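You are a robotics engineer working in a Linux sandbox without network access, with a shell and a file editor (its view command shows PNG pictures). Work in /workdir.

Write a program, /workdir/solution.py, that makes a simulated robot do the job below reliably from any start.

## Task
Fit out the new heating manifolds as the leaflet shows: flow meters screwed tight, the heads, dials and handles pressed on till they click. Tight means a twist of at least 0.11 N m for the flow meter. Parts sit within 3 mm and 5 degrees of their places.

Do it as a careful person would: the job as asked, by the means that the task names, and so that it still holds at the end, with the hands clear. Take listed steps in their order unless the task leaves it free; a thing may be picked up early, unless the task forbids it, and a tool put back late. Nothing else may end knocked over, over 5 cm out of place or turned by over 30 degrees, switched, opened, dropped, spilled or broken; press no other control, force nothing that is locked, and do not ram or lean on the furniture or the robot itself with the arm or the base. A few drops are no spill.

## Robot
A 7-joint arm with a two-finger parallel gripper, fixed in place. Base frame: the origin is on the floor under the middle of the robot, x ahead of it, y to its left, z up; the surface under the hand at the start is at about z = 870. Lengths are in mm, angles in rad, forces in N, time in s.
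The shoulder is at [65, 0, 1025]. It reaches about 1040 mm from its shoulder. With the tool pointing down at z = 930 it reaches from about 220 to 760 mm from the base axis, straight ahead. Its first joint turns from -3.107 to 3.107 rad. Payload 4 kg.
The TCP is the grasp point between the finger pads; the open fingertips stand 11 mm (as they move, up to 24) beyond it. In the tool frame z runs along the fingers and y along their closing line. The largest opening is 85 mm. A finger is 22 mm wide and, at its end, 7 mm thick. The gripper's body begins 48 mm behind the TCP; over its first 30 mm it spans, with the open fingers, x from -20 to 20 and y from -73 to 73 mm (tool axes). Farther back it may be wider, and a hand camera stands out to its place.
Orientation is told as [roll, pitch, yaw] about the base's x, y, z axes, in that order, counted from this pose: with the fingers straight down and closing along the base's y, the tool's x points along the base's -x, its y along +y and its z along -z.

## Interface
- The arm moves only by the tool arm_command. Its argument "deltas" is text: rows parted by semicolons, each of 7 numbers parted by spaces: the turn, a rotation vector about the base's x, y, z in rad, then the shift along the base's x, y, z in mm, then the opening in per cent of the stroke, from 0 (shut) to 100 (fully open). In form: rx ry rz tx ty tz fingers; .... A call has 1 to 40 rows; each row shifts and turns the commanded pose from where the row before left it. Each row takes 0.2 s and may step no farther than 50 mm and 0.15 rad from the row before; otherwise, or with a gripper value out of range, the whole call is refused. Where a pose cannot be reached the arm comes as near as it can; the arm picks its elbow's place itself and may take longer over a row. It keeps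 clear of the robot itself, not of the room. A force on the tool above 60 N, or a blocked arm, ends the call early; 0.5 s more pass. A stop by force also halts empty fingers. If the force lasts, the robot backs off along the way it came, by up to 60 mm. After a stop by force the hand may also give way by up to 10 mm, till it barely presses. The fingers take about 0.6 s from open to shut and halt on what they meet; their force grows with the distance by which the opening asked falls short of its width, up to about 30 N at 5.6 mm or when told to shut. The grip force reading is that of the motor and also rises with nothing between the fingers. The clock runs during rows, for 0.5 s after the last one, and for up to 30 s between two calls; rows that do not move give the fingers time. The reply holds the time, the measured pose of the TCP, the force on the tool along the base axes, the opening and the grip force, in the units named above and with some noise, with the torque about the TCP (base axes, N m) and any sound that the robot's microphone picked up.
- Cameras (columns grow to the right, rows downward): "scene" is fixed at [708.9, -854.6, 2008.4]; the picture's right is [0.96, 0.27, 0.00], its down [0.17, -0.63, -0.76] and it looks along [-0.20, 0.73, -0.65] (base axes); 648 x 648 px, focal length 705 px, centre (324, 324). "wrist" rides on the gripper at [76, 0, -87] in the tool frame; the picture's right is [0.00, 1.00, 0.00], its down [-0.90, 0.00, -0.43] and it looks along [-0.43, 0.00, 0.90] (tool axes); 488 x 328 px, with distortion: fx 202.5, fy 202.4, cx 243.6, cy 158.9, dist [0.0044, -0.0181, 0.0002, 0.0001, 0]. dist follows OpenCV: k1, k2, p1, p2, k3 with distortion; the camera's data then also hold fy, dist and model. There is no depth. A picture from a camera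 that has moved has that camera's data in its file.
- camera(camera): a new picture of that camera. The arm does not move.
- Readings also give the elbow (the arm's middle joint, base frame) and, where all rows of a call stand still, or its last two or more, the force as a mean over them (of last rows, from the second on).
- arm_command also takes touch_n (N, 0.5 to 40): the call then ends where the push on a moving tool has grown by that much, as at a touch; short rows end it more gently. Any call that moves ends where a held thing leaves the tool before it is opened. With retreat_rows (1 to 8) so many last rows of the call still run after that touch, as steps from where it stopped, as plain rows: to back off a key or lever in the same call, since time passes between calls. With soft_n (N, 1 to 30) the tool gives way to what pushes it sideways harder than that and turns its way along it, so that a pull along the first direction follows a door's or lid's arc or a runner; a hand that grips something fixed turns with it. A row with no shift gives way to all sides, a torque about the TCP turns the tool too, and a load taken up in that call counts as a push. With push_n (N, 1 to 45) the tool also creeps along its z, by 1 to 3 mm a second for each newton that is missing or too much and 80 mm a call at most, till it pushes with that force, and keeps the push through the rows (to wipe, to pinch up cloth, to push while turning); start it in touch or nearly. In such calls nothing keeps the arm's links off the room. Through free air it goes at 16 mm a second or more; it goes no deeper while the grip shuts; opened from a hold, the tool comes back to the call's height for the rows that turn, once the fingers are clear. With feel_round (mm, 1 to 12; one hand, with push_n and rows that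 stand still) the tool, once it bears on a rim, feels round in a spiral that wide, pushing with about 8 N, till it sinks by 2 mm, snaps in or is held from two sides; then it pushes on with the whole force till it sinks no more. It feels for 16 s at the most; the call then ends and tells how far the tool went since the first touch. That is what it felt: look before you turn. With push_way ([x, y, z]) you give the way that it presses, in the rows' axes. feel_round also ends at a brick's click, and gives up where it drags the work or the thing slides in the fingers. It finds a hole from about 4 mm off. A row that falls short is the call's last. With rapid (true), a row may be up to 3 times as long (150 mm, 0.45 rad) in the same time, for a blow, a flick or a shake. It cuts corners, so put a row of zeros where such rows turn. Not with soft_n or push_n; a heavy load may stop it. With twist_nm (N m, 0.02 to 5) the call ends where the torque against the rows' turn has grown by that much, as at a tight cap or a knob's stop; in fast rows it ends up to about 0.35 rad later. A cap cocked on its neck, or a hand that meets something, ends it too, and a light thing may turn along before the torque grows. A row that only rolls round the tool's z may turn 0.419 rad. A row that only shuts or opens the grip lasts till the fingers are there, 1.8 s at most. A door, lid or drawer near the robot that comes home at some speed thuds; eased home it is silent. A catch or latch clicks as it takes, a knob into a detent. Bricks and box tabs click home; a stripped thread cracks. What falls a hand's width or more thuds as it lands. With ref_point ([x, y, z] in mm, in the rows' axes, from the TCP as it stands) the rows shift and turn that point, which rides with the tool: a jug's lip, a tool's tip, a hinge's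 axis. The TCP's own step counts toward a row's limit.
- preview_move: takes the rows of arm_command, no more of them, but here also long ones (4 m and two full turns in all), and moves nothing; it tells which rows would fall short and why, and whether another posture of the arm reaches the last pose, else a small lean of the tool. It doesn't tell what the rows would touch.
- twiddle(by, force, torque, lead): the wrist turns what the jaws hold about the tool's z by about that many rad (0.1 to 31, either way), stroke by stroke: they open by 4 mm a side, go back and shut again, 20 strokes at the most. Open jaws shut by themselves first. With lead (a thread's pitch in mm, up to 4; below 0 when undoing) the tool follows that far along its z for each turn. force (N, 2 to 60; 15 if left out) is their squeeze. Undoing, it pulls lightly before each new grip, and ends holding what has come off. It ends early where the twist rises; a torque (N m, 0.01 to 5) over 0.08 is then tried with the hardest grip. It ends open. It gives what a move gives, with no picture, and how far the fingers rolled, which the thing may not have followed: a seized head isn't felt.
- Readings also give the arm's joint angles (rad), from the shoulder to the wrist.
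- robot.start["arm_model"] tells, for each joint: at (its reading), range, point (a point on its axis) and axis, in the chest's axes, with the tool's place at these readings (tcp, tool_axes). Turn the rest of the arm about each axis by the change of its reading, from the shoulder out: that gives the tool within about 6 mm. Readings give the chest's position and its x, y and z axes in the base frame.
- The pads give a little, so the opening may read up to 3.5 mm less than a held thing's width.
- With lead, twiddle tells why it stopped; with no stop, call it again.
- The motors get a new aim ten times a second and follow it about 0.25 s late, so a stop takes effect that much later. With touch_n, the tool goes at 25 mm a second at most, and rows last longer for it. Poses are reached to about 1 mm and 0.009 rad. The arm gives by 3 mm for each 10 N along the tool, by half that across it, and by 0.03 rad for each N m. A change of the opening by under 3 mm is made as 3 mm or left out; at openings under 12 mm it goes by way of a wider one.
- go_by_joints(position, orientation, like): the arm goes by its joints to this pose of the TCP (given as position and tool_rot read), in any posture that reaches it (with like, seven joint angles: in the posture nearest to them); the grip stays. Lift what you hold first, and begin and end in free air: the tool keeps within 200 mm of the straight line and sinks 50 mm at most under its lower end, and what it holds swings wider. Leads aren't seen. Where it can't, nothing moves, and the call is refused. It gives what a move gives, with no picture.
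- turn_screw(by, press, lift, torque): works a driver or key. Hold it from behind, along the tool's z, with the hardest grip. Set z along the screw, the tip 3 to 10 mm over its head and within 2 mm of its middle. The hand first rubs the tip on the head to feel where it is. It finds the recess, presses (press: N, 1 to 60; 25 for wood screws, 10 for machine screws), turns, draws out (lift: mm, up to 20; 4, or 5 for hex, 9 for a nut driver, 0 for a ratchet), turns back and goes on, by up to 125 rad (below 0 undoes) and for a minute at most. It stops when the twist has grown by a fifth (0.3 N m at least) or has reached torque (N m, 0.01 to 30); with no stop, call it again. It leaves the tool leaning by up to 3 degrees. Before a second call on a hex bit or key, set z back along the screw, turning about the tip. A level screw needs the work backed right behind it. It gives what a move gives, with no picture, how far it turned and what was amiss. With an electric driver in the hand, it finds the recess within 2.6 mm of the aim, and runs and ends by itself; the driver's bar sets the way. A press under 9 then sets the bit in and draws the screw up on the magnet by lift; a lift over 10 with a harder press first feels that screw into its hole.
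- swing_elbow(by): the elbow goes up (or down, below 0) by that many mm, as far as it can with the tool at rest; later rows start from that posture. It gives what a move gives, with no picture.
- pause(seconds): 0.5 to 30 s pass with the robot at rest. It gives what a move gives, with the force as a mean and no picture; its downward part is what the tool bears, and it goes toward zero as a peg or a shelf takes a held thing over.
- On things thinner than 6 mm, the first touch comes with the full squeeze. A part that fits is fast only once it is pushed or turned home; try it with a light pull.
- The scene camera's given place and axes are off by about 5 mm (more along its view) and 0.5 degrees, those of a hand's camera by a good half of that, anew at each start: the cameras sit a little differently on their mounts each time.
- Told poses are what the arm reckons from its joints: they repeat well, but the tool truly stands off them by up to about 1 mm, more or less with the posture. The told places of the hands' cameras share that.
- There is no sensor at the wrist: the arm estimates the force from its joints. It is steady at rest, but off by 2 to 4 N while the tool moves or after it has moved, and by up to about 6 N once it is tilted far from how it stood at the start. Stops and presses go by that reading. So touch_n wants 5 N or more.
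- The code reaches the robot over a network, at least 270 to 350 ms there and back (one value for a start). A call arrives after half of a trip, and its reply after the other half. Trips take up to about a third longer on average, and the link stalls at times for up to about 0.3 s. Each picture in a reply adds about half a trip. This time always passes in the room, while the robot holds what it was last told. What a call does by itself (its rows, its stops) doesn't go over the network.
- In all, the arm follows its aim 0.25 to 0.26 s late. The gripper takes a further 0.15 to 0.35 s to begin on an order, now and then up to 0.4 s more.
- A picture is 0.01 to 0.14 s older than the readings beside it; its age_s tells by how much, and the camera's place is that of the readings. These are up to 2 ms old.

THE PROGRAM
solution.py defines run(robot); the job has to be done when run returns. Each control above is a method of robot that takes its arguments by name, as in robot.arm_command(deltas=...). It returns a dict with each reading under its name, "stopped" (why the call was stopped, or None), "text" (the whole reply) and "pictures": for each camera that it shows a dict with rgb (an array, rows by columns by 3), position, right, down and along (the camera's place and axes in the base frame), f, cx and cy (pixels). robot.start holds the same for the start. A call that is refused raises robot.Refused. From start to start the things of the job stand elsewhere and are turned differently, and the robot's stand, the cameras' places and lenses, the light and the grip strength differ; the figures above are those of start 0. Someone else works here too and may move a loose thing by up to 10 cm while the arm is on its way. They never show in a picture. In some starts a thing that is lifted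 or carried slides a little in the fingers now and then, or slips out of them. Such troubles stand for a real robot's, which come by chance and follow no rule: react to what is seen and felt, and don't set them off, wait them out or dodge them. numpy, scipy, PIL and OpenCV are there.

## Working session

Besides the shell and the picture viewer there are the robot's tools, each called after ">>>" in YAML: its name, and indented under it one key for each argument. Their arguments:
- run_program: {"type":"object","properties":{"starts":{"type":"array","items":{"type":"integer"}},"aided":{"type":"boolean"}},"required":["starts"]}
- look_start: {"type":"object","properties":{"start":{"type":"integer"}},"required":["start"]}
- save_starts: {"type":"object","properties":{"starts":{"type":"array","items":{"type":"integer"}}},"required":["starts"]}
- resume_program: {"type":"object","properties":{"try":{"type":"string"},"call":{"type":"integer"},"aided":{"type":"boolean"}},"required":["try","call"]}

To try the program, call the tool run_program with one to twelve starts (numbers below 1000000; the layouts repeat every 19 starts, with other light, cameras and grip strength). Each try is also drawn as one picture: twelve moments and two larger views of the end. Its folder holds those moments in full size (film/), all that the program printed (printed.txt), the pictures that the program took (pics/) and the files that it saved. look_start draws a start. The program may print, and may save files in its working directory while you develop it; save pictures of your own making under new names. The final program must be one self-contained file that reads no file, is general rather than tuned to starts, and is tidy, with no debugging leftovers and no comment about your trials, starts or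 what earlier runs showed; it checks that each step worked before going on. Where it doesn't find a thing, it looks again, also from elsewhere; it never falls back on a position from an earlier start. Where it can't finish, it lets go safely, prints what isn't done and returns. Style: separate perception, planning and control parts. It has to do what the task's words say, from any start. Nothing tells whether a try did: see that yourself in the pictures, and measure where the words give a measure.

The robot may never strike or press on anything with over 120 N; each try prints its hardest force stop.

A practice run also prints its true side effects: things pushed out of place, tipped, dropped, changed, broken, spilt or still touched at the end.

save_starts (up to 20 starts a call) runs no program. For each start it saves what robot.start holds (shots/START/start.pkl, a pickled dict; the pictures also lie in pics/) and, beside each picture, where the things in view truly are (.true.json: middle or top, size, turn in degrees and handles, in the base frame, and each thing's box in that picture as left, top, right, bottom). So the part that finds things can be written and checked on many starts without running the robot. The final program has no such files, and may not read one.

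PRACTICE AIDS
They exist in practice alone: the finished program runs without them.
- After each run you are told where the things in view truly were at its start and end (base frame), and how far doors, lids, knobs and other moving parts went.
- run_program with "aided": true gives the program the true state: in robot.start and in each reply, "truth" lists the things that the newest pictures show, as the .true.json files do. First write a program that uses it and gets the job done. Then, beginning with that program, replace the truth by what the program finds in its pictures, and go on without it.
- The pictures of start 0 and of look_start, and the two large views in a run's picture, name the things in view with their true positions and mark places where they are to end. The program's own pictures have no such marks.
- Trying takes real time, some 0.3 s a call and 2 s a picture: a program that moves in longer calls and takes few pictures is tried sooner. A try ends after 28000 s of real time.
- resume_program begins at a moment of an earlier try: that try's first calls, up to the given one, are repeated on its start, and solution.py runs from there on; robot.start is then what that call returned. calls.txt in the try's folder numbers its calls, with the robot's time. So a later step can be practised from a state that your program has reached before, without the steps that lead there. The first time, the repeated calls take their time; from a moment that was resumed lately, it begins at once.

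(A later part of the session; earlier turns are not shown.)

```bash
cd /workdir/dev && cat src/a_geometry.py src/b_models.py
```

```text
"""Fits out a pair of heating manifolds in the order of their leaflet.

Valve inserts and then heads go on the return bar, flow meters on the flow bar,
and last come the dials and the handles, red for flow and blue for return.
A part that does not lie ready for a grip from above is first stood up on the
bench or in the drilled block. Lengths are in mm, angles in rad, forces in N.

Parts of the program: geometry, models, perception, planning, control, the job.
"""
import itertools
from contextlib import suppress
from dataclasses import dataclass, field, replace
from functools import cached_property, lru_cache

import cv2
import numpy as np
from scipy import ndimage
from scipy.linalg import block_diag
from scipy.optimize import least_squares
from scipy.spatial.transform import Rotation

# =============================================================================
# Geometry
# =============================================================================

X, Y, Z = np.eye(3)


def norm(v):
    return np.linalg.norm(v, axis=-1)


def unit(v):
    return v / np.maximum(norm(v), 1e-9)[..., None]


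def wrap(angle):
    return (angle + np.pi) % (2 * np.pi) - np.pi


def circle(count):
    return np.arange(count) * 2 * np.pi / count


def heading(angle):
    """Level unit vectors at these angles from the x axis."""
    return np.stack([np.cos(angle), np.sin(angle), np.zeros_like(angle)], -1)


def pose(position=(0, 0, 0), rotation=np.eye(3)):
    """A 4 x 4 pose, or a stack of them."""
    position = np.asarray(position, float)
    shape = np.broadcast_shapes(position.shape[:-1], rotation.shape[:-2])
    result = np.zeros(shape + (4, 4))
    result[..., :3, :3], result[..., :3, 3], result[..., 3, 3] = rotation, position, 1
    return result


def rotation_by(vector):
    vector = np.asarray(vector, float)
    return Rotation.from_rotvec(vector.reshape(-1, 3)).as_matrix().reshape(vector.shape + (3,))


def turn(axis, angle):
    """The pose that turns about an axis through the origin."""
    return pose(rotation=rotation_by(np.multiply.outer(angle, axis)))


def frame(z_axis, x_hint):
    """The rotation with this z axis and its x axis nearest to the hint."""
    z_axis = unit(np.asarray(z_axis, float))
    y_axis = unit(np.cross(z_axis, x_hint))
    return np.stack(np.broadcast_arrays(np.cross(y_axis, z_axis), y_axis, z_axis), -1)


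def inverse(T):
    back = np.swapaxes(T[..., :3, :3], -1, -2)
    return pose(-(back @ T[..., :3, 3:])[..., 0], back)


def apply(T, points):
    """Points (n x 3, or a single one) moved by a pose or by each pose of a stack."""
    points = np.asarray(points, float)
    if points.ndim == 1:
        return T[..., :3, :3] @ points + T[..., :3, 3]
    return points @ np.swapaxes(T[..., :3, :3], -1, -2) + T[..., None, :3, 3]


def shifted(T, offset):
    return pose(T[..., :3, 3] + offset, T[..., :3, :3])


def nudged(T, step, pivot=(0, 0, 0)):
    """A pose shifted by step[:3] and turned by step[3:] about its own point `pivot`."""
    rotation = rotation_by(step[..., 3:]) @ T[..., :3, :3]
    return pose(apply(T, pivot) + step[..., :3] - rotation @ np.asarray(pivot, float), rotation)


def turn_between(a, b):
    """The rotation vector, in base axes, that takes pose a to pose b."""
    change = b[..., :3, :3] @ np.swapaxes(a[..., :3, :3], -1, -2)
    return Rotation.from_matrix(change.reshape(-1, 3, 3)).as_rotvec().reshape(change.shape[:-1])


def yaw_of(T):
    return np.arctan2(T[1, 0], T[0, 0])


def angle_between(a, b):
    return np.arccos(np.clip(np.sum(unit(a) * unit(b), -1), -1, 1))


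@dataclass(frozen=True, eq=False)
class Solid:
    """A box, or a cylinder along its own z axis. The bevels round off its lower and upper edges."""
    pose: np.ndarray
    half: np.ndarray
    round: bool = False
    colour: str = ''
    bevels: tuple = (0, 0)

    def moved(self, T):
        return Solid(T @ self.pose, self.half, self.round, self.colour, self.bevels)

    def rounded(self, *bevels):
        return replace(self, bevels=bevels)

    @cached_property
    def bounds(self):
        """The lowest and the highest corner of an upright box round the solid."""
        return self.pose[:3, 3] + np.outer((-1, 1), np.abs(self.pose[:3, :3]) @ self.half)

    def local(self, points):
        return (points - self.pose[:3, 3]) @ self.pose[:3, :3]

    def distance(self, points):
        """Signed distance of points from the surface."""
        p = np.abs(self.local(points))
        if self.round:
            gaps = [np.hypot(p[..., 0], p[..., 1]) - self.half[0], p[..., 2] - self.half[2]]
        else:
            gaps = [p[..., i] - self.half[i] for i in range(3)]
        outside = np.sqrt(sum(np.maximum(gap, 0) ** 2 for gap in gaps))
        return outside + np.minimum(np.maximum.reduce(gaps), 0)

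    def entry(self, eye, rays):
        """How far along each unit ray from the eye the solid begins; infinite for a miss."""
        start, rays = self.local(eye), rays @ self.pose[:3, :3] + 1e-9
        low, high = (-self.half - start) / rays, (self.half - start) / rays
        enter, leave = np.minimum(low, high), np.maximum(low, high)
        if self.round:
            spread = rays[..., 0] ** 2 + rays[..., 1] ** 2
            middle = -(rays[..., :2] @ start[:2]) / spread
            square = middle ** 2 - (start[:2] @ start[:2] - self.half[0] ** 2) / spread
            chord = np.sqrt(np.maximum(square, 0))
            enter[..., 0] = enter[..., 1] = middle - chord
            leave[..., 0] = leave[..., 1] = middle + chord
        enter = np.maximum(np.maximum(enter[..., 0], enter[..., 1]), enter[..., 2])
        leave = np.minimum(np.minimum(leave[..., 0], leave[..., 1]), leave[..., 2])
        return np.where((enter < leave) & (enter > 0), enter, np.inf)

    def edges(self, eye, spacing=2.0):
        """Points on the lines that may show as edges from the eye.

        Also returns their tangents, and how the bevels seem to shift them.
        """
        def line(middle, axis):
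            length = self.half @ axis
            count = max(1, int(2 * length / spacing))
            steps = (np.arange(count) + 0.5) / count * 2 - 1
            return middle + np.outer(steps * length, axis), np.tile(axis, (count, 1))

        if self.round:
            radius, (x, y, _) = self.half[0], self.local(eye)
            angles = circle(max(8, int(2 * np.pi * radius / spacing)))
            lines = [(heading(angles) * radius + Z * end * self.half[2], heading(angles + np.pi / 2))
                     for end in (-1, 1)]
            graze = np.arccos(radius / max(np.hypot(x, y), radius))
            lines += [line(heading(np.arctan2(y, x) + side * graze) * radius, Z) for side in (-1, 1)]
        else:
            lines = [line((a * u + b * v) * self.half, axis)
                     for u, v, axis in ((X, Y, Z), (Y, Z, X), (Z, X, Y))
                     for a, b in itertools.product((-1, 1), repeat=2)]
        points, tangents = map(np.vstack, zip(*lines))
        corners = np.sign(points) * (1 - np.abs(tangents))
        if self.round:
            corners[:, :2] = unit(points[:, :2])
        across = unit(np.cross(tangents, points - self.local(eye)))
        jut = np.sum(corners * across, 1)
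        insets = np.where(points[:, 2] > 0, *self.bevels[::-1]) * (np.clip(jut, -1, 1) - jut)
        axes = self.pose[:3, :3].T
        return apply(self.pose, points), tangents @ axes, insets[:, None] * across @ axes

    def patches(self, spacing):
        """Middles of small patches that tile the surface, with their normals times their areas."""
        def cells(half):
            count = max(1, round(2 * half / spacing))
            return ((np.arange(count) + 0.5) / count * 2 - 1) * half

        tiles = []
        if self.round:
            radius, length = self.half[0], self.half[2]
            ring = heading(circle(max(8, round(2 * np.pi * radius / spacing))))
            area = 4 * np.pi * radius * length / len(ring) / len(cells(length))
            tiles += [(ring * radius + Z * z, ring * area) for z in cells(length)]
            radii = cells(radius / 2) + radius / 2
            for r, end in itertools.product(radii, (-Z, Z)):
                ring = heading(circle(max(4, round(2 * np.pi * r / spacing))))
                area = 2 * np.pi * r * radius / len(radii) / len(ring)
                tiles.append((ring * r + end * length, ring * 0 + end * area))
        else:
            for (u, v, w), end in itertools.product(((X, Y, Z), (Y, Z, X), (Z, X, Y)), (-1, 1)):
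                face = np.array([a * u + b * v for a in cells(self.half @ u) for b in cells(self.half @ v)])
                area = 4 * (self.half @ u) * (self.half @ v) / len(face)
                tiles.append((face + end * w * self.half, face * 0 + end * w * area))
        points, normals = map(np.vstack, zip(*tiles))
        return apply(self.pose, points), normals @ self.pose[:3, :3].T

    def outline(self):
        """Points whose convex hull is the solid."""
        if self.round:
            rim = heading(circle(24)) * self.half[0]
            points = np.vstack([rim - Z * self.half[2], rim + Z * self.half[2]])
        else:
            points = np.array(list(itertools.product((-1, 1), repeat=3))) * self.half
        return apply(self.pose, points)

    def skin(self, spacing):
        """Points all over the surface, edges included."""
        def steps(half):
            return np.linspace(-half, half, int(np.ceil(2 * half / spacing)) + 1)

        if self.round:
            radius, length = self.half[0], self.half[2]
            rim = heading(circle(max(8, int(2 * np.pi * radius / spacing)))) * radius
            disc = np.array([[x, y, 0] for x in steps(radius) for y in steps(radius)] + [[0, 0, 0]])
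            disc = disc[norm(disc) < radius - 1]
            points = np.vstack([rim + Z * z for z in steps(length)]
                               + [disc + Z * length, disc - Z * length])
        else:
            points = np.array(list(itertools.product(*map(steps, self.half))))
            points = points[np.isclose(np.abs(points), self.half).any(1)]
        return apply(self.pose, points)


def box(x, y, z, colour=''):
    """A box between the limits given for each axis."""
    limits = np.array([x, y, z], float)
    return Solid(pose(limits.mean(1)), np.abs(limits[:, 1] - limits[:, 0]) / 2, False, colour)


def rod(start, end, diameter, colour=''):
    start, end = np.array(start, float), np.array(end, float)
    axes = frame(end - start, Y if abs(unit(end - start)[0]) > 0.9 else X)
    half = np.array([diameter, diameter, norm(end - start)]) / 2
    return Solid(pose((start + end) / 2, axes), half, True, colour)


def post(diameter, bottom, top, colour='', at=(0, 0)):
    return rod((*at, bottom), (*at, top), diameter, colour)


def moved(solids, T):
    return [solid.moved(T) for solid in solids]


def clearance(solids, points, reach=60.0):
    """Distance of each point from the nearest solid, up to `reach`."""
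    flat = points.reshape(-1, 3)
    result = np.full(len(flat), reach)
    if len(flat) and solids:
        x, y, z = columns = flat.T.copy()
        lows, highs = np.stack([solid.bounds for solid in solids], 1) + [[[-reach]], [[reach]]]
        for i in np.flatnonzero(np.all((lows < columns.max(1)) & (highs > columns.min(1)), 1)):
            low, high = lows[i], highs[i]
            near = np.flatnonzero((z < high[2]) & (x > low[0]) & (x < high[0]) & (y > low[1]) & (y < high[1]))
            if len(near):
                result[near] = np.minimum(result[near], solids[i].distance(flat[near]))
    return result.reshape(points.shape[:-1])


def cast(solids, eye, rays):
    """The distance to, and the number of, the first solid along each ray (-1 for none)."""
    entries = np.array([np.full(rays.shape[:-1], np.inf)] + [s.entry(eye, rays) for s in solids])
    return entries.min(0), entries.argmin(0) - 1


def hidden(solids, eye, points, slack=0.5):
    """Which points cannot be seen from the eye."""
    sight = np.linspace(points.mean(0), eye, 24)
    slop = norm(points - sight[0]).max() + norm(sight[1] - sight[0])
    solids = [solid for solid in solids if solid.distance(sight).min() < slop]
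    return cast(solids, eye, unit(points - eye))[0] < norm(points - eye) - slack


# =============================================================================
# Models
# =============================================================================

# --- The manifolds. Their frame lies on the bench midway between the dial
# --- pockets; x points from the flow bar to the return bar, y to the ball valves.

BAR = 42.0
FLOW_PORTS = [np.array([-BAR, -58.0 - 50 * i, 76.0]) for i in range(4)]
RETURN_PORTS = [np.array([BAR, -83.0 - 50 * i, 74.0]) for i in range(4)]
POCKETS = {'red': np.array([-BAR, 0.0, 76.0]), 'blue': np.array([BAR, 0.0, 76.0])}
SPINDLES = {'red': np.array([-BAR, 65.0, 76.0]), 'blue': np.array([BAR, 65.0, 76.0])}
PLATE = box((-86, 86), (-305, 106), (0, 12), 'dark')


def manifold_solids():
    solids = [PLATE, box((-62, 62), (-42, -17), (12, 22), 'steel'),
              box((-62, 62), (-270, -245), (12, 22), 'steel')]
    for x in (-BAR, BAR):
        solids += [box((x - 16, x + 16), (-271, 26), (22, 54), 'steel'),
                   rod((x, -285, 38), (x, -271, 38), 31, 'brass'),
                   rod((x, 26, 38), (x, 41, 38), 35, 'brass'),
                   rod((x, 41, 38), (x, 89, 38), 30, 'brass'),
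                   rod((x, 89, 38), (x, 103, 38), 35, 'brass'),
                   post(18, 54, 76, 'brass', (x, 0)),
                   post(20, 50, 66, 'brass', (x, 65)),
                   box((x - 3, x + 3), (60, 70), (66, 76), 'steel')]
    for x, y, top in FLOW_PORTS + RETURN_PORTS:
        solids += [post(28, 54, top, 'brass', (x, y)),
                   rod((x - 41, y, 38), (x - 25, y, 38), 21, 'brass'),
                   rod((x - 25, y, 38), (x - 16, y, 38), 26, 'brass')]
    return solids + [post(34, 54, 62, 'steel', port[:2]) for port in RETURN_PORTS]


MANIFOLD = manifold_solids()

# --- The drilled block. Its frame lies on the bench under the first row of holes.

BLOCK = box((-83, 83), (-22, 156), (0, 26), 'wood')
HOLES = ([(np.array([x, y, 26.0]), 16.6) for y in (0, 60) for x in (-69, -23, 23, 69)]
         + [(np.array([x, 130, 26.0]), 8.6) for x in (-45, 45)])

# --- The bench. Its frame lies on the front edge, with x across the top.

BENCH_LEVEL = 870.0
BENCH_TOP = box((0, 900), (-2000, 2000), (-60, 0), 'wood')
BENCH_DEPTH = 376.0     # as far as the knobs of the drawers at its back
DRAWERS = box((BENCH_DEPTH + 33, 900), (-2000, 2000), (0, 900), 'any')


def knobs(span, rows=((15, 43), (97, 260))):
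    """What the drawers' knobs may take up along this span of the bench."""
    return [box((BENCH_DEPTH, BENCH_DEPTH + 35), span, heights, 'any') for heights in rows]


# --- The parts. A part's z runs up from the end that goes on the manifold.


@dataclass(frozen=True, eq=False)
class Waist:
    """A stretch of a part that the pads can take between them."""
    width: float
    low: float
    high: float
    across: tuple = (1, 0, 0)
    flat: float = 0.0       # the breadth of its faces; none where it is round
    cost: float = 0.0


@dataclass(frozen=True, eq=False)
class Kind:
    name: str
    solids: list
    signs: tuple            # the colours by which it is spotted
    middle: float           # the height of the middle of what shows most
    tilts: tuple            # the angles, in degrees, at which it can rest, the usual one first
    waists: tuple           # the first one is taken for fitting
    tips: float             # the height of the fingertips in that grip
    slant: float = 0.0      # how far that grip may slant
    shoulder: float = 0.0   # the length of the shank, if it has one
    proud: float = 0.0      # how far over its seat it rests before it is made fast
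    rim: float = 14.0       # how far over its seat it is held up if it misses the way in

    @cached_property
    def pivot(self):
        return Z * self.middle

    @cached_property
    def lying(self):
        """The tilt at which it lies on its side."""
        return next(tilt for tilt in self.tilts if 60 < tilt < 120)

    @cached_property
    def shank(self):
        """The diameter of the shank; infinite if it has none."""
        return 2 * self.solids[0].half[0] if self.shoulder else np.inf

    @cached_property
    def round(self):
        return self.solids[0].round

    @cached_property
    def hull(self):
        return np.vstack([solid.outline()[::2 if solid.round else 1] for solid in self.solids])

    @cached_property
    def skin(self):
        return np.vstack([solid.skin(5.0) for solid in self.solids])

    @cached_property
    def patches(self):
        """Middles, normals times areas, and colour numbers of patches of the painted surface."""
        tiles = []
        for solid in self.solids:
            points, normals = solid.patches(6.0)
            bare = clearance(self.solids, points + 0.05 * unit(normals)) > 0
            if solid.colour in PAINTS:
                tiles.append((points[bare], normals[bare], [PAINTS.index(solid.colour)] * bare.sum()))
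        points, normals, paints = map(np.concatenate, zip(*tiles))
        return points, normals, paints.astype(int)


PAINTS = ('red', 'blue', 'white', 'brass')

INSERT = Kind('valve insert',
              [post(15.5, 0, 14.5, 'brass').rounded(1.2, 0), post(22, 14.5, 30.7, 'brass').rounded(1, 1.6),
               post(4, 30.7, 36, 'steel')],
              signs=('brass',), middle=20, tilts=(0, 79), waists=(Waist(22, 15, 30),),
              tips=17.5, slant=0.55, shoulder=14.5)
HEAD = Kind('valve head',
            [post(40.2, 0, 6.2, 'white').rounded(1.8, 0), post(40.2, 6.2, 10.7, 'blue'),
             post(40.2, 10.7, 50.2, 'white').rounded(0, 5.5), post(15.7, 50.2, 53, 'blue'),
             post(30, -0.1, 1, 'dark')],
            signs=('white',), middle=25, tilts=(90, 0, 170), waists=(Waist(40, 1, 47),), tips=20,
            proud=4.5, rim=20)
METER = Kind('flow meter',
             [post(15, 0, 13, 'brass').rounded(2, 0), post(27, 13, 31.6, 'red').rounded(0.5, 2.7),
              post(17.3, 31.6, 66, 'white').rounded(0, 3.1)],
             signs=('red',), middle=24, tilts=(98.5, 0, 180),
             waists=(Waist(27, 13, 31), Waist(17, 33, 63, cost=0.8)),
             tips=22, shoulder=13, proud=4.4, rim=10.5)
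DIALS = {colour: Kind(f'{colour} dial',
                      [post(7.3, 0, 16.2, 'brass'), post(40, 16.2, 32, colour).rounded(0.5, 2.6),
                       post(34.8, 32, 32.3, 'white')],
                      signs=(colour, 'white'), middle=24, tilts=(0, 46, 90, 180),
                      waists=(Waist(40, 16, 32), Waist(7.5, 0, 15, cost=2.0)),
                      tips=19, shoulder=16, proud=4.8, rim=13)
         for colour in ('blue', 'red')}
HANDLES = {colour: Kind(f'{colour} handle',
                        [box((-11, 11), (-8, 8), (0, 16), colour).rounded(1.8, 1.8),
                         box((-27, 27), (-3.2, 3.2), (11.8, 28), colour).rounded(3.2, 3.2)],
                        signs=(colour,), middle=16, tilts=(90, 0, 180),
                        waists=(Waist(16, 0, 16, (0, 1, 0), flat=20), Waist(54, 12, 28, flat=6),
                                Waist(22, 0, 11, flat=14)),
                        tips=4, proud=5, rim=10)
           for colour in ('blue', 'red')}
STOCK = {INSERT: 4, HEAD: 4, METER: 4, **dict.fromkeys([*DIALS.values(), *HANDLES.values()], 1)}


@dataclass(eq=False)
class Part:
    kind: Kind
    pose: np.ndarray
    merit: float = 0.0
    fitted: bool = False
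    setbacks: int = 0
    tried: list = field(default_factory=list)       # poses of the tool in which it has been gone for
    history: list = field(default_factory=list)     # poses from which it has been taken

    @property
    def solids(self):
        return moved(self.kind.solids, self.pose)

    @property
    def middle(self):
        return apply(self.pose, self.kind.pivot)

    @property
    def tilt(self):
        return angle_between(self.pose[:3, 2], Z)

    def near(self, other):
        return norm(self.middle - other.middle) < 5 and angle_between(self.pose[:3, 2], other.pose[:3, 2]) < 0.3


@dataclass(eq=False)
class Seat:
    """A place on the manifolds. `base` is the seat that has to be filled before it."""
    kind: Kind
    pose: np.ndarray
    base: 'Seat' = None
    part: Part = None
    visited: bool = False

    @property
    def vacant(self):
        return self.part is None and (self.base is None or self.base.part is not None)

    @property
    def perch(self):
        return shifted(self.pose, Z * self.kind.proud)


def seats_on(manifold):
    """All seats, in the order of the leaflet."""
    inserts = [Seat(INSERT, manifold @ pose(port - Z * INSERT.shoulder)) for port in RETURN_PORTS]
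    heads = [Seat(HEAD, manifold @ pose(port - Z * 6), base) for port, base in zip(RETURN_PORTS, inserts)]
    meters = [Seat(METER, manifold @ pose(port - Z * 12)) for port in FLOW_PORTS]
    dials = [Seat(kind, manifold @ pose(POCKETS[colour] - Z * kind.shoulder))
             for colour, kind in DIALS.items()]
    handles = [Seat(kind, manifold @ pose(SPINDLES[colour] - Z * 10) @ turn(Z, np.pi / 2))
               for colour, kind in HANDLES.items()]
    return inserts + heads + meters + dials + handles


# --- The mast on the robot's stand, in the base frame.

MAST = post(90, 740, 1600, at=(-65, 170))
MAST_HEAD = np.array([-30.0, 185, 1500])

# --- The hand, in the tool frame.

STROKE = 85.0
PAD_WIDTH, PAD_LENGTH = 22.0, 37.5
CAMERA_MOUNT = pose((76, 0, -87), frame((-0.43, 0, 0.903), Y))


def fingertip(opening):
    """How far the fingertips stand beyond the TCP at this opening."""
    return np.sqrt(57.5 ** 2 - (opening / 2 - 5.7) ** 2) - 33.0


def link(a, b, width, depth):
    """A bar of the finger linkage between two joints given as (y, z)."""
    a, b = np.array([0, *a], float), np.array([0, *b], float)
    half = np.array([depth, width, norm(b - a) + 0.7 * width]) / 2
    return Solid(pose((a + b) / 2, frame(b - a, X)), half)


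def finger_solids(opening):
    """Pads first, then what carries them."""
    face, tip = opening / 2, fingertip(opening)
    knuckle = (62.0, -70 - 0.22 * opening)
    pad = [box((-11, 11), (face, face + 7.5), (tip - PAD_LENGTH, tip)),
           box((-7.5, 7.5), (face + 7.5, face + 13), (tip - PAD_LENGTH, tip - 6))]
    linkage = [box((-14, 14), (face + 1, face + 15), (tip - 51, tip - PAD_LENGTH)),
               link((face + 8, tip - 46), (face + 25.7, tip - 52), 13, 28),
               link((face + 25.7, tip - 51), knuckle, 14, 28),
               link((13, -77.5), (face + 7.5, tip - 45), 12, 39)]
    other = turn(Z, np.pi)
    return pad + moved(pad, other), linkage + moved(linkage, other)


HAND_BODY = [box((-16, 16), (-19, 19), (-70, -50)),
             box((-20, 20), (-62, 62), (-100, -66)),
             post(77, -250, -103),
             box((-57, -33), (-18, 18), (-123, -85)),
             Solid(CAMERA_MOUNT @ pose((0, 0, -12)), np.array([16.0, 14, 13])),
             link((0, 0), (0, 38), 12, 10).moved(pose((34, 0, -124), frame((0.91, 0, 0.42), Y))),
             box((30, 79), (-52, 52), (-177, -146))]


def hand_solids(opening):
    pads, linkage = finger_solids(opening)
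    return pads + linkage + HAND_BODY


@lru_cache(maxsize=None)
def hand_points(opening, coarse=False):
    """Points on the hand at an opening in whole mm, and the berth that each should be given."""
    spacings = (14, 30, 35) if coarse else (4, 7.5, 16)
    groups = [np.vstack([solid.skin(spacing) for solid in solids])
              for solids, spacing in zip((*finger_solids(opening), HAND_BODY), spacings)]
    return np.vstack(groups), np.repeat((0.0, 1.0, 6.0), [len(group) for group in groups])
```

```bash
cd /workdir/dev && cat src/g_motion.py && cat src/j_arm.py
```

```text
# =============================================================================
# Planning: postures, routes and points of view
# =============================================================================

class Kinematics:
    """The arm's geometry, as told at the start."""

    SWIVELS = np.array([0, 0.2, -0.2, 0.45, -0.45, 0.75, -0.75])

    def __init__(self, start):
        model = start['arm_model']
        chest = pose(start['chest position'], np.array(start['chest axes']).T)
        self.at = np.array(model['at'])
        self.points = apply(chest, model['point'])
        self.axes = unit(np.array(model['axis']) @ chest[:3, :3].T)
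        tool_axes = Rotation.from_matrix(np.array(model['tool_axes']).T).as_matrix()
        self.tool = chest @ pose(model['tcp'], tool_axes)
        self.low, self.high = np.array(model['range']).T + [[0.07], [-0.07]]
        self.low[3], self.low[5] = 0.2, 0.2
        self.high[0] = 1.95     # the mast is in the way beyond
        self.shoulder = np.array([*self.points[0, :2], self.points[1, 2]])
        chain = np.vstack([self.points[[1, 3, 5]], self.tool[:3, 3]])
        self.upper, self.fore, self.hand = norm(np.diff(chain, axis=0))
        self.body = [post(130, 600, self.shoulder[2] + 70, at=self.shoulder[:2]), MAST]
        self.barred = [(MAST_HEAD, 170.0)]      # balls that the elbow has to keep out of

    def forward(self, joints):
        """The tool's pose, and a point on each joint's axis with that axis."""
        T = np.eye(4)
        points, axes = [], []
        for i, (point, axis) in enumerate(zip(self.points, self.axes)):
            spin = rotation_by(np.multiply.outer(joints[..., i] - self.at[i], axis))
            T = T @ pose(point - spin @ point, spin)
            points.append(apply(T, point))
            axes.append(T[..., :3, :3] @ axis)
        return T @ self.tool, np.stack(points, -2), np.stack(axes, -2)

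    def guesses(self, tools):
        """Nearly right postures for each pose, one for each swivel of the elbow."""
        tools = tools[..., None, :, :]
        reach = tools[..., :3, 3] - self.hand * tools[..., :3, 2] - self.shoulder
        length, along = norm(reach)[..., None], unit(reach)
        above = unit(Z - along * along[..., 2:])
        cosine = np.clip((self.upper ** 2 + length ** 2 - self.fore ** 2)
                         / (2 * self.upper * length), -1, 1)
        swivel = self.SWIVELS[:, None]
        upper = cosine * along + np.sqrt(1 - cosine ** 2) * (
            np.cos(swivel) * above + np.sin(swivel) * np.cross(along, above))
        sign = np.where(np.sum(upper[..., :2] * along[..., :2], -1) < 0, -1, 1)
        q1 = np.arctan2(sign * upper[..., 1], sign * upper[..., 0])
        q2 = sign * np.arccos(np.clip(upper[..., 2], -1, 1))
        axes = (turn(Z, q1) @ turn(Y, q2))[..., :3, :3]
        fore = np.einsum('...ji,...j->...i', axes, unit(reach - self.upper * upper))
        q3, q4 = -np.arctan2(fore[..., 1], fore[..., 0]), np.arccos(np.clip(fore[..., 2], -1, 1))
        axes = axes @ (turn(Z, -q3) @ turn(Y, q4))[..., :3, :3]
        rest = np.swapaxes(axes, -1, -2) @ tools[..., :3, :3] * (-1, -1, 1)
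        return np.stack([q1, q2, q3, q4, -np.arctan2(rest[..., 1, 2], rest[..., 0, 2]),
                         np.arccos(np.clip(rest[..., 2, 2], -1, 1)),
                         -np.arctan2(rest[..., 2, 1], -rest[..., 2, 0])], -1)

    def upper_arm(self, joints):
        lean = joints[..., 1:2]
        return self.upper * (heading(joints[..., 0]) * np.sin(lean) + Z * np.cos(lean))

    def bar(self, joints):
        """Keeps the elbow away, from now on, from where it is in this posture."""
        self.barred.append((self.shoulder + self.upper_arm(joints), 25.0))

    def elbow_room(self, joints):
        """Clearance of the upper arm from the mast, and of the elbow from where it is barred."""
        arm = self.upper_arm(joints)
        return np.min([norm(self.shoulder + arm - centre) - radius for centre, radius in self.barred]
                      + [MAST.distance(self.shoulder + share * arm) - 55 for share in (0.6, 0.8, 1)], 0)

    def strain(self, joints):
        """How awkward a posture is; infinite beyond the limits."""
        room = np.minimum(joints - self.low, self.high - joints)
        room = np.concatenate([room, self.elbow_room(joints)[..., None] / 100], -1)
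        cost = np.sum(np.maximum(0.3 - room, 0), -1) * 3
        cost = cost + 0.6 * np.abs(joints[..., 2]) + 0.15 * np.abs(joints[..., 4])
        return np.where((room.min(-1) < 0) | (np.abs(joints[..., 2]) > 1.5), np.inf, cost)

    def ease(self, tools):
        """The least strain with which each pose is reached."""
        return self.strain(self.guesses(tools)).min(-1)

    def solve(self, tools, joints):
        """Exact postures near the given ones; not a number where there is none."""
        joints = joints.copy()
        weights = np.array([1, 1, 0.3, 1, 1, 1, 1])
        for _ in range(12):
            now, points, axes = self.forward(joints)
            error = np.concatenate([(tools - now)[..., :3, 3] / 300, turn_between(now, tools)], -1)
            if np.abs(error).max() < 2e-4:
                break
            swings = np.cross(axes, now[..., None, :3, 3] - points) / 300
            jacobian = np.concatenate([swings, axes], -1) * weights[:, None]
            square = np.swapaxes(jacobian, -1, -2) @ jacobian + 2e-4 * np.eye(6)
            step = (jacobian @ np.linalg.solve(square, error[..., None]))[..., 0] * weights
            joints += np.clip(step, -0.3, 0.3)
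        return np.where(np.abs(error).max(-1, keepdims=True) < 1e-3, joints, np.nan)

    def follow(self, tools, near=None):
        """Postures with one swivel for a short run of poses, or None."""
        options = self.guesses(tools)
        cost = self.strain(options).max(0) + 2 * np.abs(np.diff(options, axis=0)).sum(0).max(-1)
        if near is not None:
            cost = cost + 0.1 * np.abs(options[0] - near).max(-1)
        for choice in np.argsort(cost)[:3]:
            if np.isfinite(cost[choice]):
                joints = self.solve(tools, options[:, choice])
                if np.all(np.isfinite(self.strain(joints))) \
                        and np.abs(joints - joints[0]).max() < 1.5:
                    return joints
        return None

    def limbs(self, joints):
        """Centres of balls of about 55 mm radius that cover the arm."""
        tool, points, _ = self.forward(joints)
        elbow, wrist = points[..., 3, :], points[..., 5, :]
        runs = [np.linspace(points[..., 1, :], elbow, 6)[2:], np.linspace(elbow, wrist, 7)[1:],
                [apply(tool, (0, 0, -260))]]
        return np.moveaxis(np.concatenate(runs), 0, -2)


class Router:
    """Finds ways through the free air above the work."""

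    MARGIN = 18.0

    def __init__(self, kinematics, site):
        self.kinematics, self.site = kinematics, site
        self.random = np.random.default_rng(0)

    def room(self, joints, points):
        """Clearance of the arm, and of these points that ride with the tool."""
        tool = self.kinematics.forward(joints)[0]
        limbs = clearance(self.site.furniture() + [MAST], self.kinematics.limbs(joints), 120.0) - 55
        return np.min([self.headroom(tool, points), limbs.min(-1),
                       self.kinematics.elbow_room(joints) + self.MARGIN], 0)

    def headroom(self, tools, points):
        solids = self.site.skyline() + self.kinematics.body
        return clearance(solids, apply(tools, points), 30.0).min(-1)

    def aloft(self, tool, points):
        """The pose above this one, and out from between the knobs, from which the arm may swing."""
        bench = self.site.bench
        deep = max(apply(inverse(bench) @ tool, points)[:, 0].max() + 6 - BENCH_DEPTH, 0)
        tools = shifted(tool, np.outer(np.arange(0, 200, 10), Z) - deep * bench[:3, 0])
        roofs = [solid for solid in self.site.skyline() if solid.half[2] < 200]
        clear = clearance(roofs, apply(tools, points), 30.0).min(-1) > self.MARGIN + 2
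        return tools[clear.argmax()] if clear.any() else tools[-1]

    def route(self, start, goal, points):
        """Postures between which the joints may turn evenly; none if no way is found."""
        ends = self.room(np.array([start, goal]), points)

        def free(a, b):
            path = np.linspace(a, b, int(np.abs(b - a).max() / 0.05) + 2)
            slack = np.minimum(ends[0] - 3 + 60 * np.abs(path - start).max(1),
                               ends[1] - 3 + 60 * np.abs(path - goal).max(1))
            return np.all(self.room(path, points) >= np.minimum(self.MARGIN, slack))

        if free(start, goal):
            return [goal]
        count = 240
        spread = np.outer(np.linspace(0.1, 1, count), (0.3, 0.6, 0.3, 0.7, 0.8, 0.7, 1))
        vias = start + np.outer(self.random.uniform(0, 1, count), goal - start)
        vias += spread * self.random.normal(size=(count, 7))
        vias = np.clip(vias, self.kinematics.low, self.kinematics.high)
        vias = vias[self.room(vias, points) > self.MARGIN + 5]
        places = self.kinematics.forward(np.vstack([start, goal, vias]))[0][:, :3, 3]
        cost = norm(vias - start) + norm(vias - goal)
        cost += (norm(places[2:] - places[0]) + norm(places[2:] - places[1])) / 150
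        cost += np.maximum(-apply(inverse(self.site.bench), places[2:])[:, 0], 0) / 30
        firsts, lasts = [], []
        for via in vias[np.argsort(cost)[:60]]:
            there, onward = free(start, via), free(via, goal)
            if there and onward:
                return [via, goal]
            firsts += [via] * bool(there)
            lasts += [via] * bool(onward)
        for first, last in itertools.product(firsts[:8], lasts[:8]):
            if free(first, last):
                return [first, last, goal]
        return []

    def outlooks(self, target, distance, joints, points, side=Z, upward=None, blockers=()):
        """Postures from which the hand's camera sees the target, the best first.

        `side` is where the camera had best stand as seen from the target, and
        `upward` the way in which the top of the picture had best point.
        """
        sides = np.vstack([Z] + [Z * np.cos(lean) + heading(circle(12)) * np.sin(lean)
                                 for lean in (0.22, 0.45, 0.7, 0.95)])
        around = target + np.vstack([heading(circle(6)) * 12, Z * 5])
        shut = np.array([hidden(blockers, target + distance * s, around).mean() for s in sides])
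        cameras, costs = [], []
        for further, aim in itertools.product((1, 1.25, 1.6), (0, 0.25, 0.5, -0.3)):
            base = pose(target + sides * distance * further, frame(-sides, X + 0.01 * Y))
            cameras.append(base[:, None] @ turn(Z, circle(16)) @ turn(X, -aim))
            cost = 2.5 * angle_between(sides, side) + 6 * shut + 3 * (further - 1)
            costs.append(np.repeat(cost + 0.5 * abs(aim - 0.15), 16))
        cameras, cost = np.reshape(cameras, (-1, 4, 4)), np.concatenate(costs)
        if upward is not None:
            cost += angle_between(-cameras[:, :3, 1], upward)
        tools = cameras @ inverse(CAMERA_MOUNT)
        options = self.kinematics.guesses(tools)
        efforts = 0.5 * self.kinematics.strain(options) + 0.25 * np.abs(options - joints).max(-1)
        cost += efforts.min(1)
        order = np.argsort(cost)[:np.isfinite(cost).sum()]
        for batch in np.array_split(order, len(order) // 40 + 1):
            batch = batch[self.headroom(tools[batch], points) > self.MARGIN]
            for index in batch:
                posture = self.kinematics.solve(tools[index], options[index, efforts[index].argmin()])
                if np.isfinite(self.kinematics.strain(posture) + posture.sum()) \
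                        and self.room(posture, points) > self.MARGIN:
                    yield posture


# =============================================================================
# Control: the arm
# =============================================================================

class Trouble(Exception):
    """A step did not work out; the job may go on in another way."""


class Refusal(Trouble):
    """The robot did not take an order."""


class Slip(Trouble):
    """The held part has left the fingers."""


class Miss(Trouble):
    """The held part did not go on its seat."""


FINGERS_DOWN = np.diag([-1.0, 1.0, -1.0])


class Arm:
    """The robot's controls, with its latest readings."""

    def __init__(self, robot):
        self.robot = robot
        self.reading = robot.start
        self.asked = STROKE
        self.correction = np.eye(4)
        self.holding = False
        self.sounds = ''

    @property
    def tool(self):
        axes = Rotation.from_euler('xyz', self.reading['tool_rot']).as_matrix() @ FINGERS_DOWN
        return pose(self.reading['position'], axes)

    @property
    def joints(self):
        return np.array(self.reading['joint angles'], float)

    @property
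    def opening(self):
        return float(np.clip(self.reading['grip_width'], 0, STROKE))

    @property
    def force(self):
        return np.array(self.reading['ft_force'], float)

    @property
    def clicked(self):
        """Whether a catch has been heard to take, and not to let go again."""
        return max(self.sounds.rfind('snap'), self.sounds.rfind('click')) > self.sounds.rfind('pop')

    @property
    def stopped(self):
        return self.reading['stopped'] or ''

    def send(self, control, **arguments):
        try:
            self.reading = getattr(self.robot, control)(**arguments)
        except self.robot.Refused as refusal:
            raise Refusal(f'{control} was refused: {refusal}') from refusal
        self.sounds += str(self.reading.get('heard') or '')
        if self.holding and ('left the tool' in self.stopped or self.opening < 3):
            self.holding = False
            raise Slip('the part slipped out of the fingers')

    def rows(self, steps, **options):
        """Runs rows of (turn, shift) with the opening last asked."""
        text = ';'.join(' '.join(f'{value:.5f}' for value in (*step, self.asked / STROKE * 100))
                        for step in steps)
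        self.send('arm_command', deltas=text, **options)

    def glide(self, *goals, step=30.0, **options):
        """Takes the tool in straight lines through these poses, by at most `step` for each row."""
        changes = [np.r_[turn_between(a, b), (b - a)[:3, 3]] for a, b in zip((self.tool, *goals), goals)]
        counts = np.array([max(norm(change[:3]) / 0.1, norm(change[3:]) / step, 1) for change in changes])
        counts = np.ceil(counts * min(1, (40 - len(goals)) / counts.sum())).astype(int)
        self.rows([change / count for change, count in zip(changes, counts) for _ in range(count)],
                  **options)

    def shift(self, offset, **options):
        self.glide(shifted(self.tool, offset), **options)

    def hold(self, count, **options):
        self.rows([np.zeros(6)] * count, **options)

    def set_opening(self, opening):
        self.asked = float(np.clip(opening, 0, STROKE))
        self.hold(2)

    def swing(self, tool, joints):
        """Takes the arm by its joints to a posture, in which the tool has this pose."""
        angles = Rotation.from_matrix(tool[:3, :3] @ FINGERS_DOWN).as_euler('xyz')
        self.send('go_by_joints', position=tool[:3, 3].tolist(), orientation=angles.tolist(),
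                  like=joints.tolist())

    def look(self):
        picture = self.robot.camera(camera='wrist')['pictures']['wrist']
        return View(picture, self.tool, self.opening, self.correction)

    def look_from_afar(self):
        return View(self.robot.camera(camera='scene')['pictures']['scene'])


class Pilot:
    """Takes the arm through free air."""

    def __init__(self, arm, router):
        self.arm, self.router, self.kinematics = arm, router, router.kinematics
        self.cargo = None

    @property
    def points(self):
        """What rides with the tool."""
        return hand_points(round(self.arm.asked), True)[0] if self.cargo is None else self.cargo

    def rise(self):
        goal = self.router.aloft(self.arm.tool, self.points)
        if norm((goal - self.arm.tool)[:3, 3]) > 1:
            self.arm.glide(goal)

    def travel(self, posture):
        """Takes the arm to a posture. Where the robot refuses a way, it tries another in shorter strides."""
        for stride in (1.1, 0.6, 0.35):
            self.rise()
            route = self.router.route(self.arm.joints, posture, self.points)
            with suppress(Refusal):
                for goal in route:
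                    self.swing(goal, stride)
                if route:
                    return
        self.kinematics.bar(posture)
        raise Trouble('no way through the air')

    def swing(self, goal, stride):
        start = self.arm.joints
        count = int(np.abs(goal - start).max() / stride) + 1
        for joints in np.linspace(start, goal, count + 1)[1:]:
            self.arm.swing(self.kinematics.forward(joints)[0], joints)
            if self.arm.stopped:
                raise Trouble(f'the arm was stopped: {self.arm.stopped}')

    def approach(self, posture, path, opening=None):
        """Goes to the head of a path, and along it to the pose close by its end."""
        if opening is not None:
            self.arm.set_opening(opening)
        self.travel(posture)
        self.arm.glide(path[0], path[1])
        if self.arm.stopped or norm((self.arm.tool - path[1])[:3, 3]) > 6:
            raise Trouble('the hand did not get there')

    def view(self, target, distance, side=Z, upward=None, blockers=()):
        """Takes a picture of a point, or returns None if there is no place to take it from."""
        self.rise()
        postures = self.router.outlooks(target, distance, self.arm.joints, self.points, side, upward, blockers)
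        for posture in itertools.islice(postures, 0, 20, 4):
            try:
                self.travel(posture)
                return self.arm.look()
            except Trouble:
                continue
        return None
```

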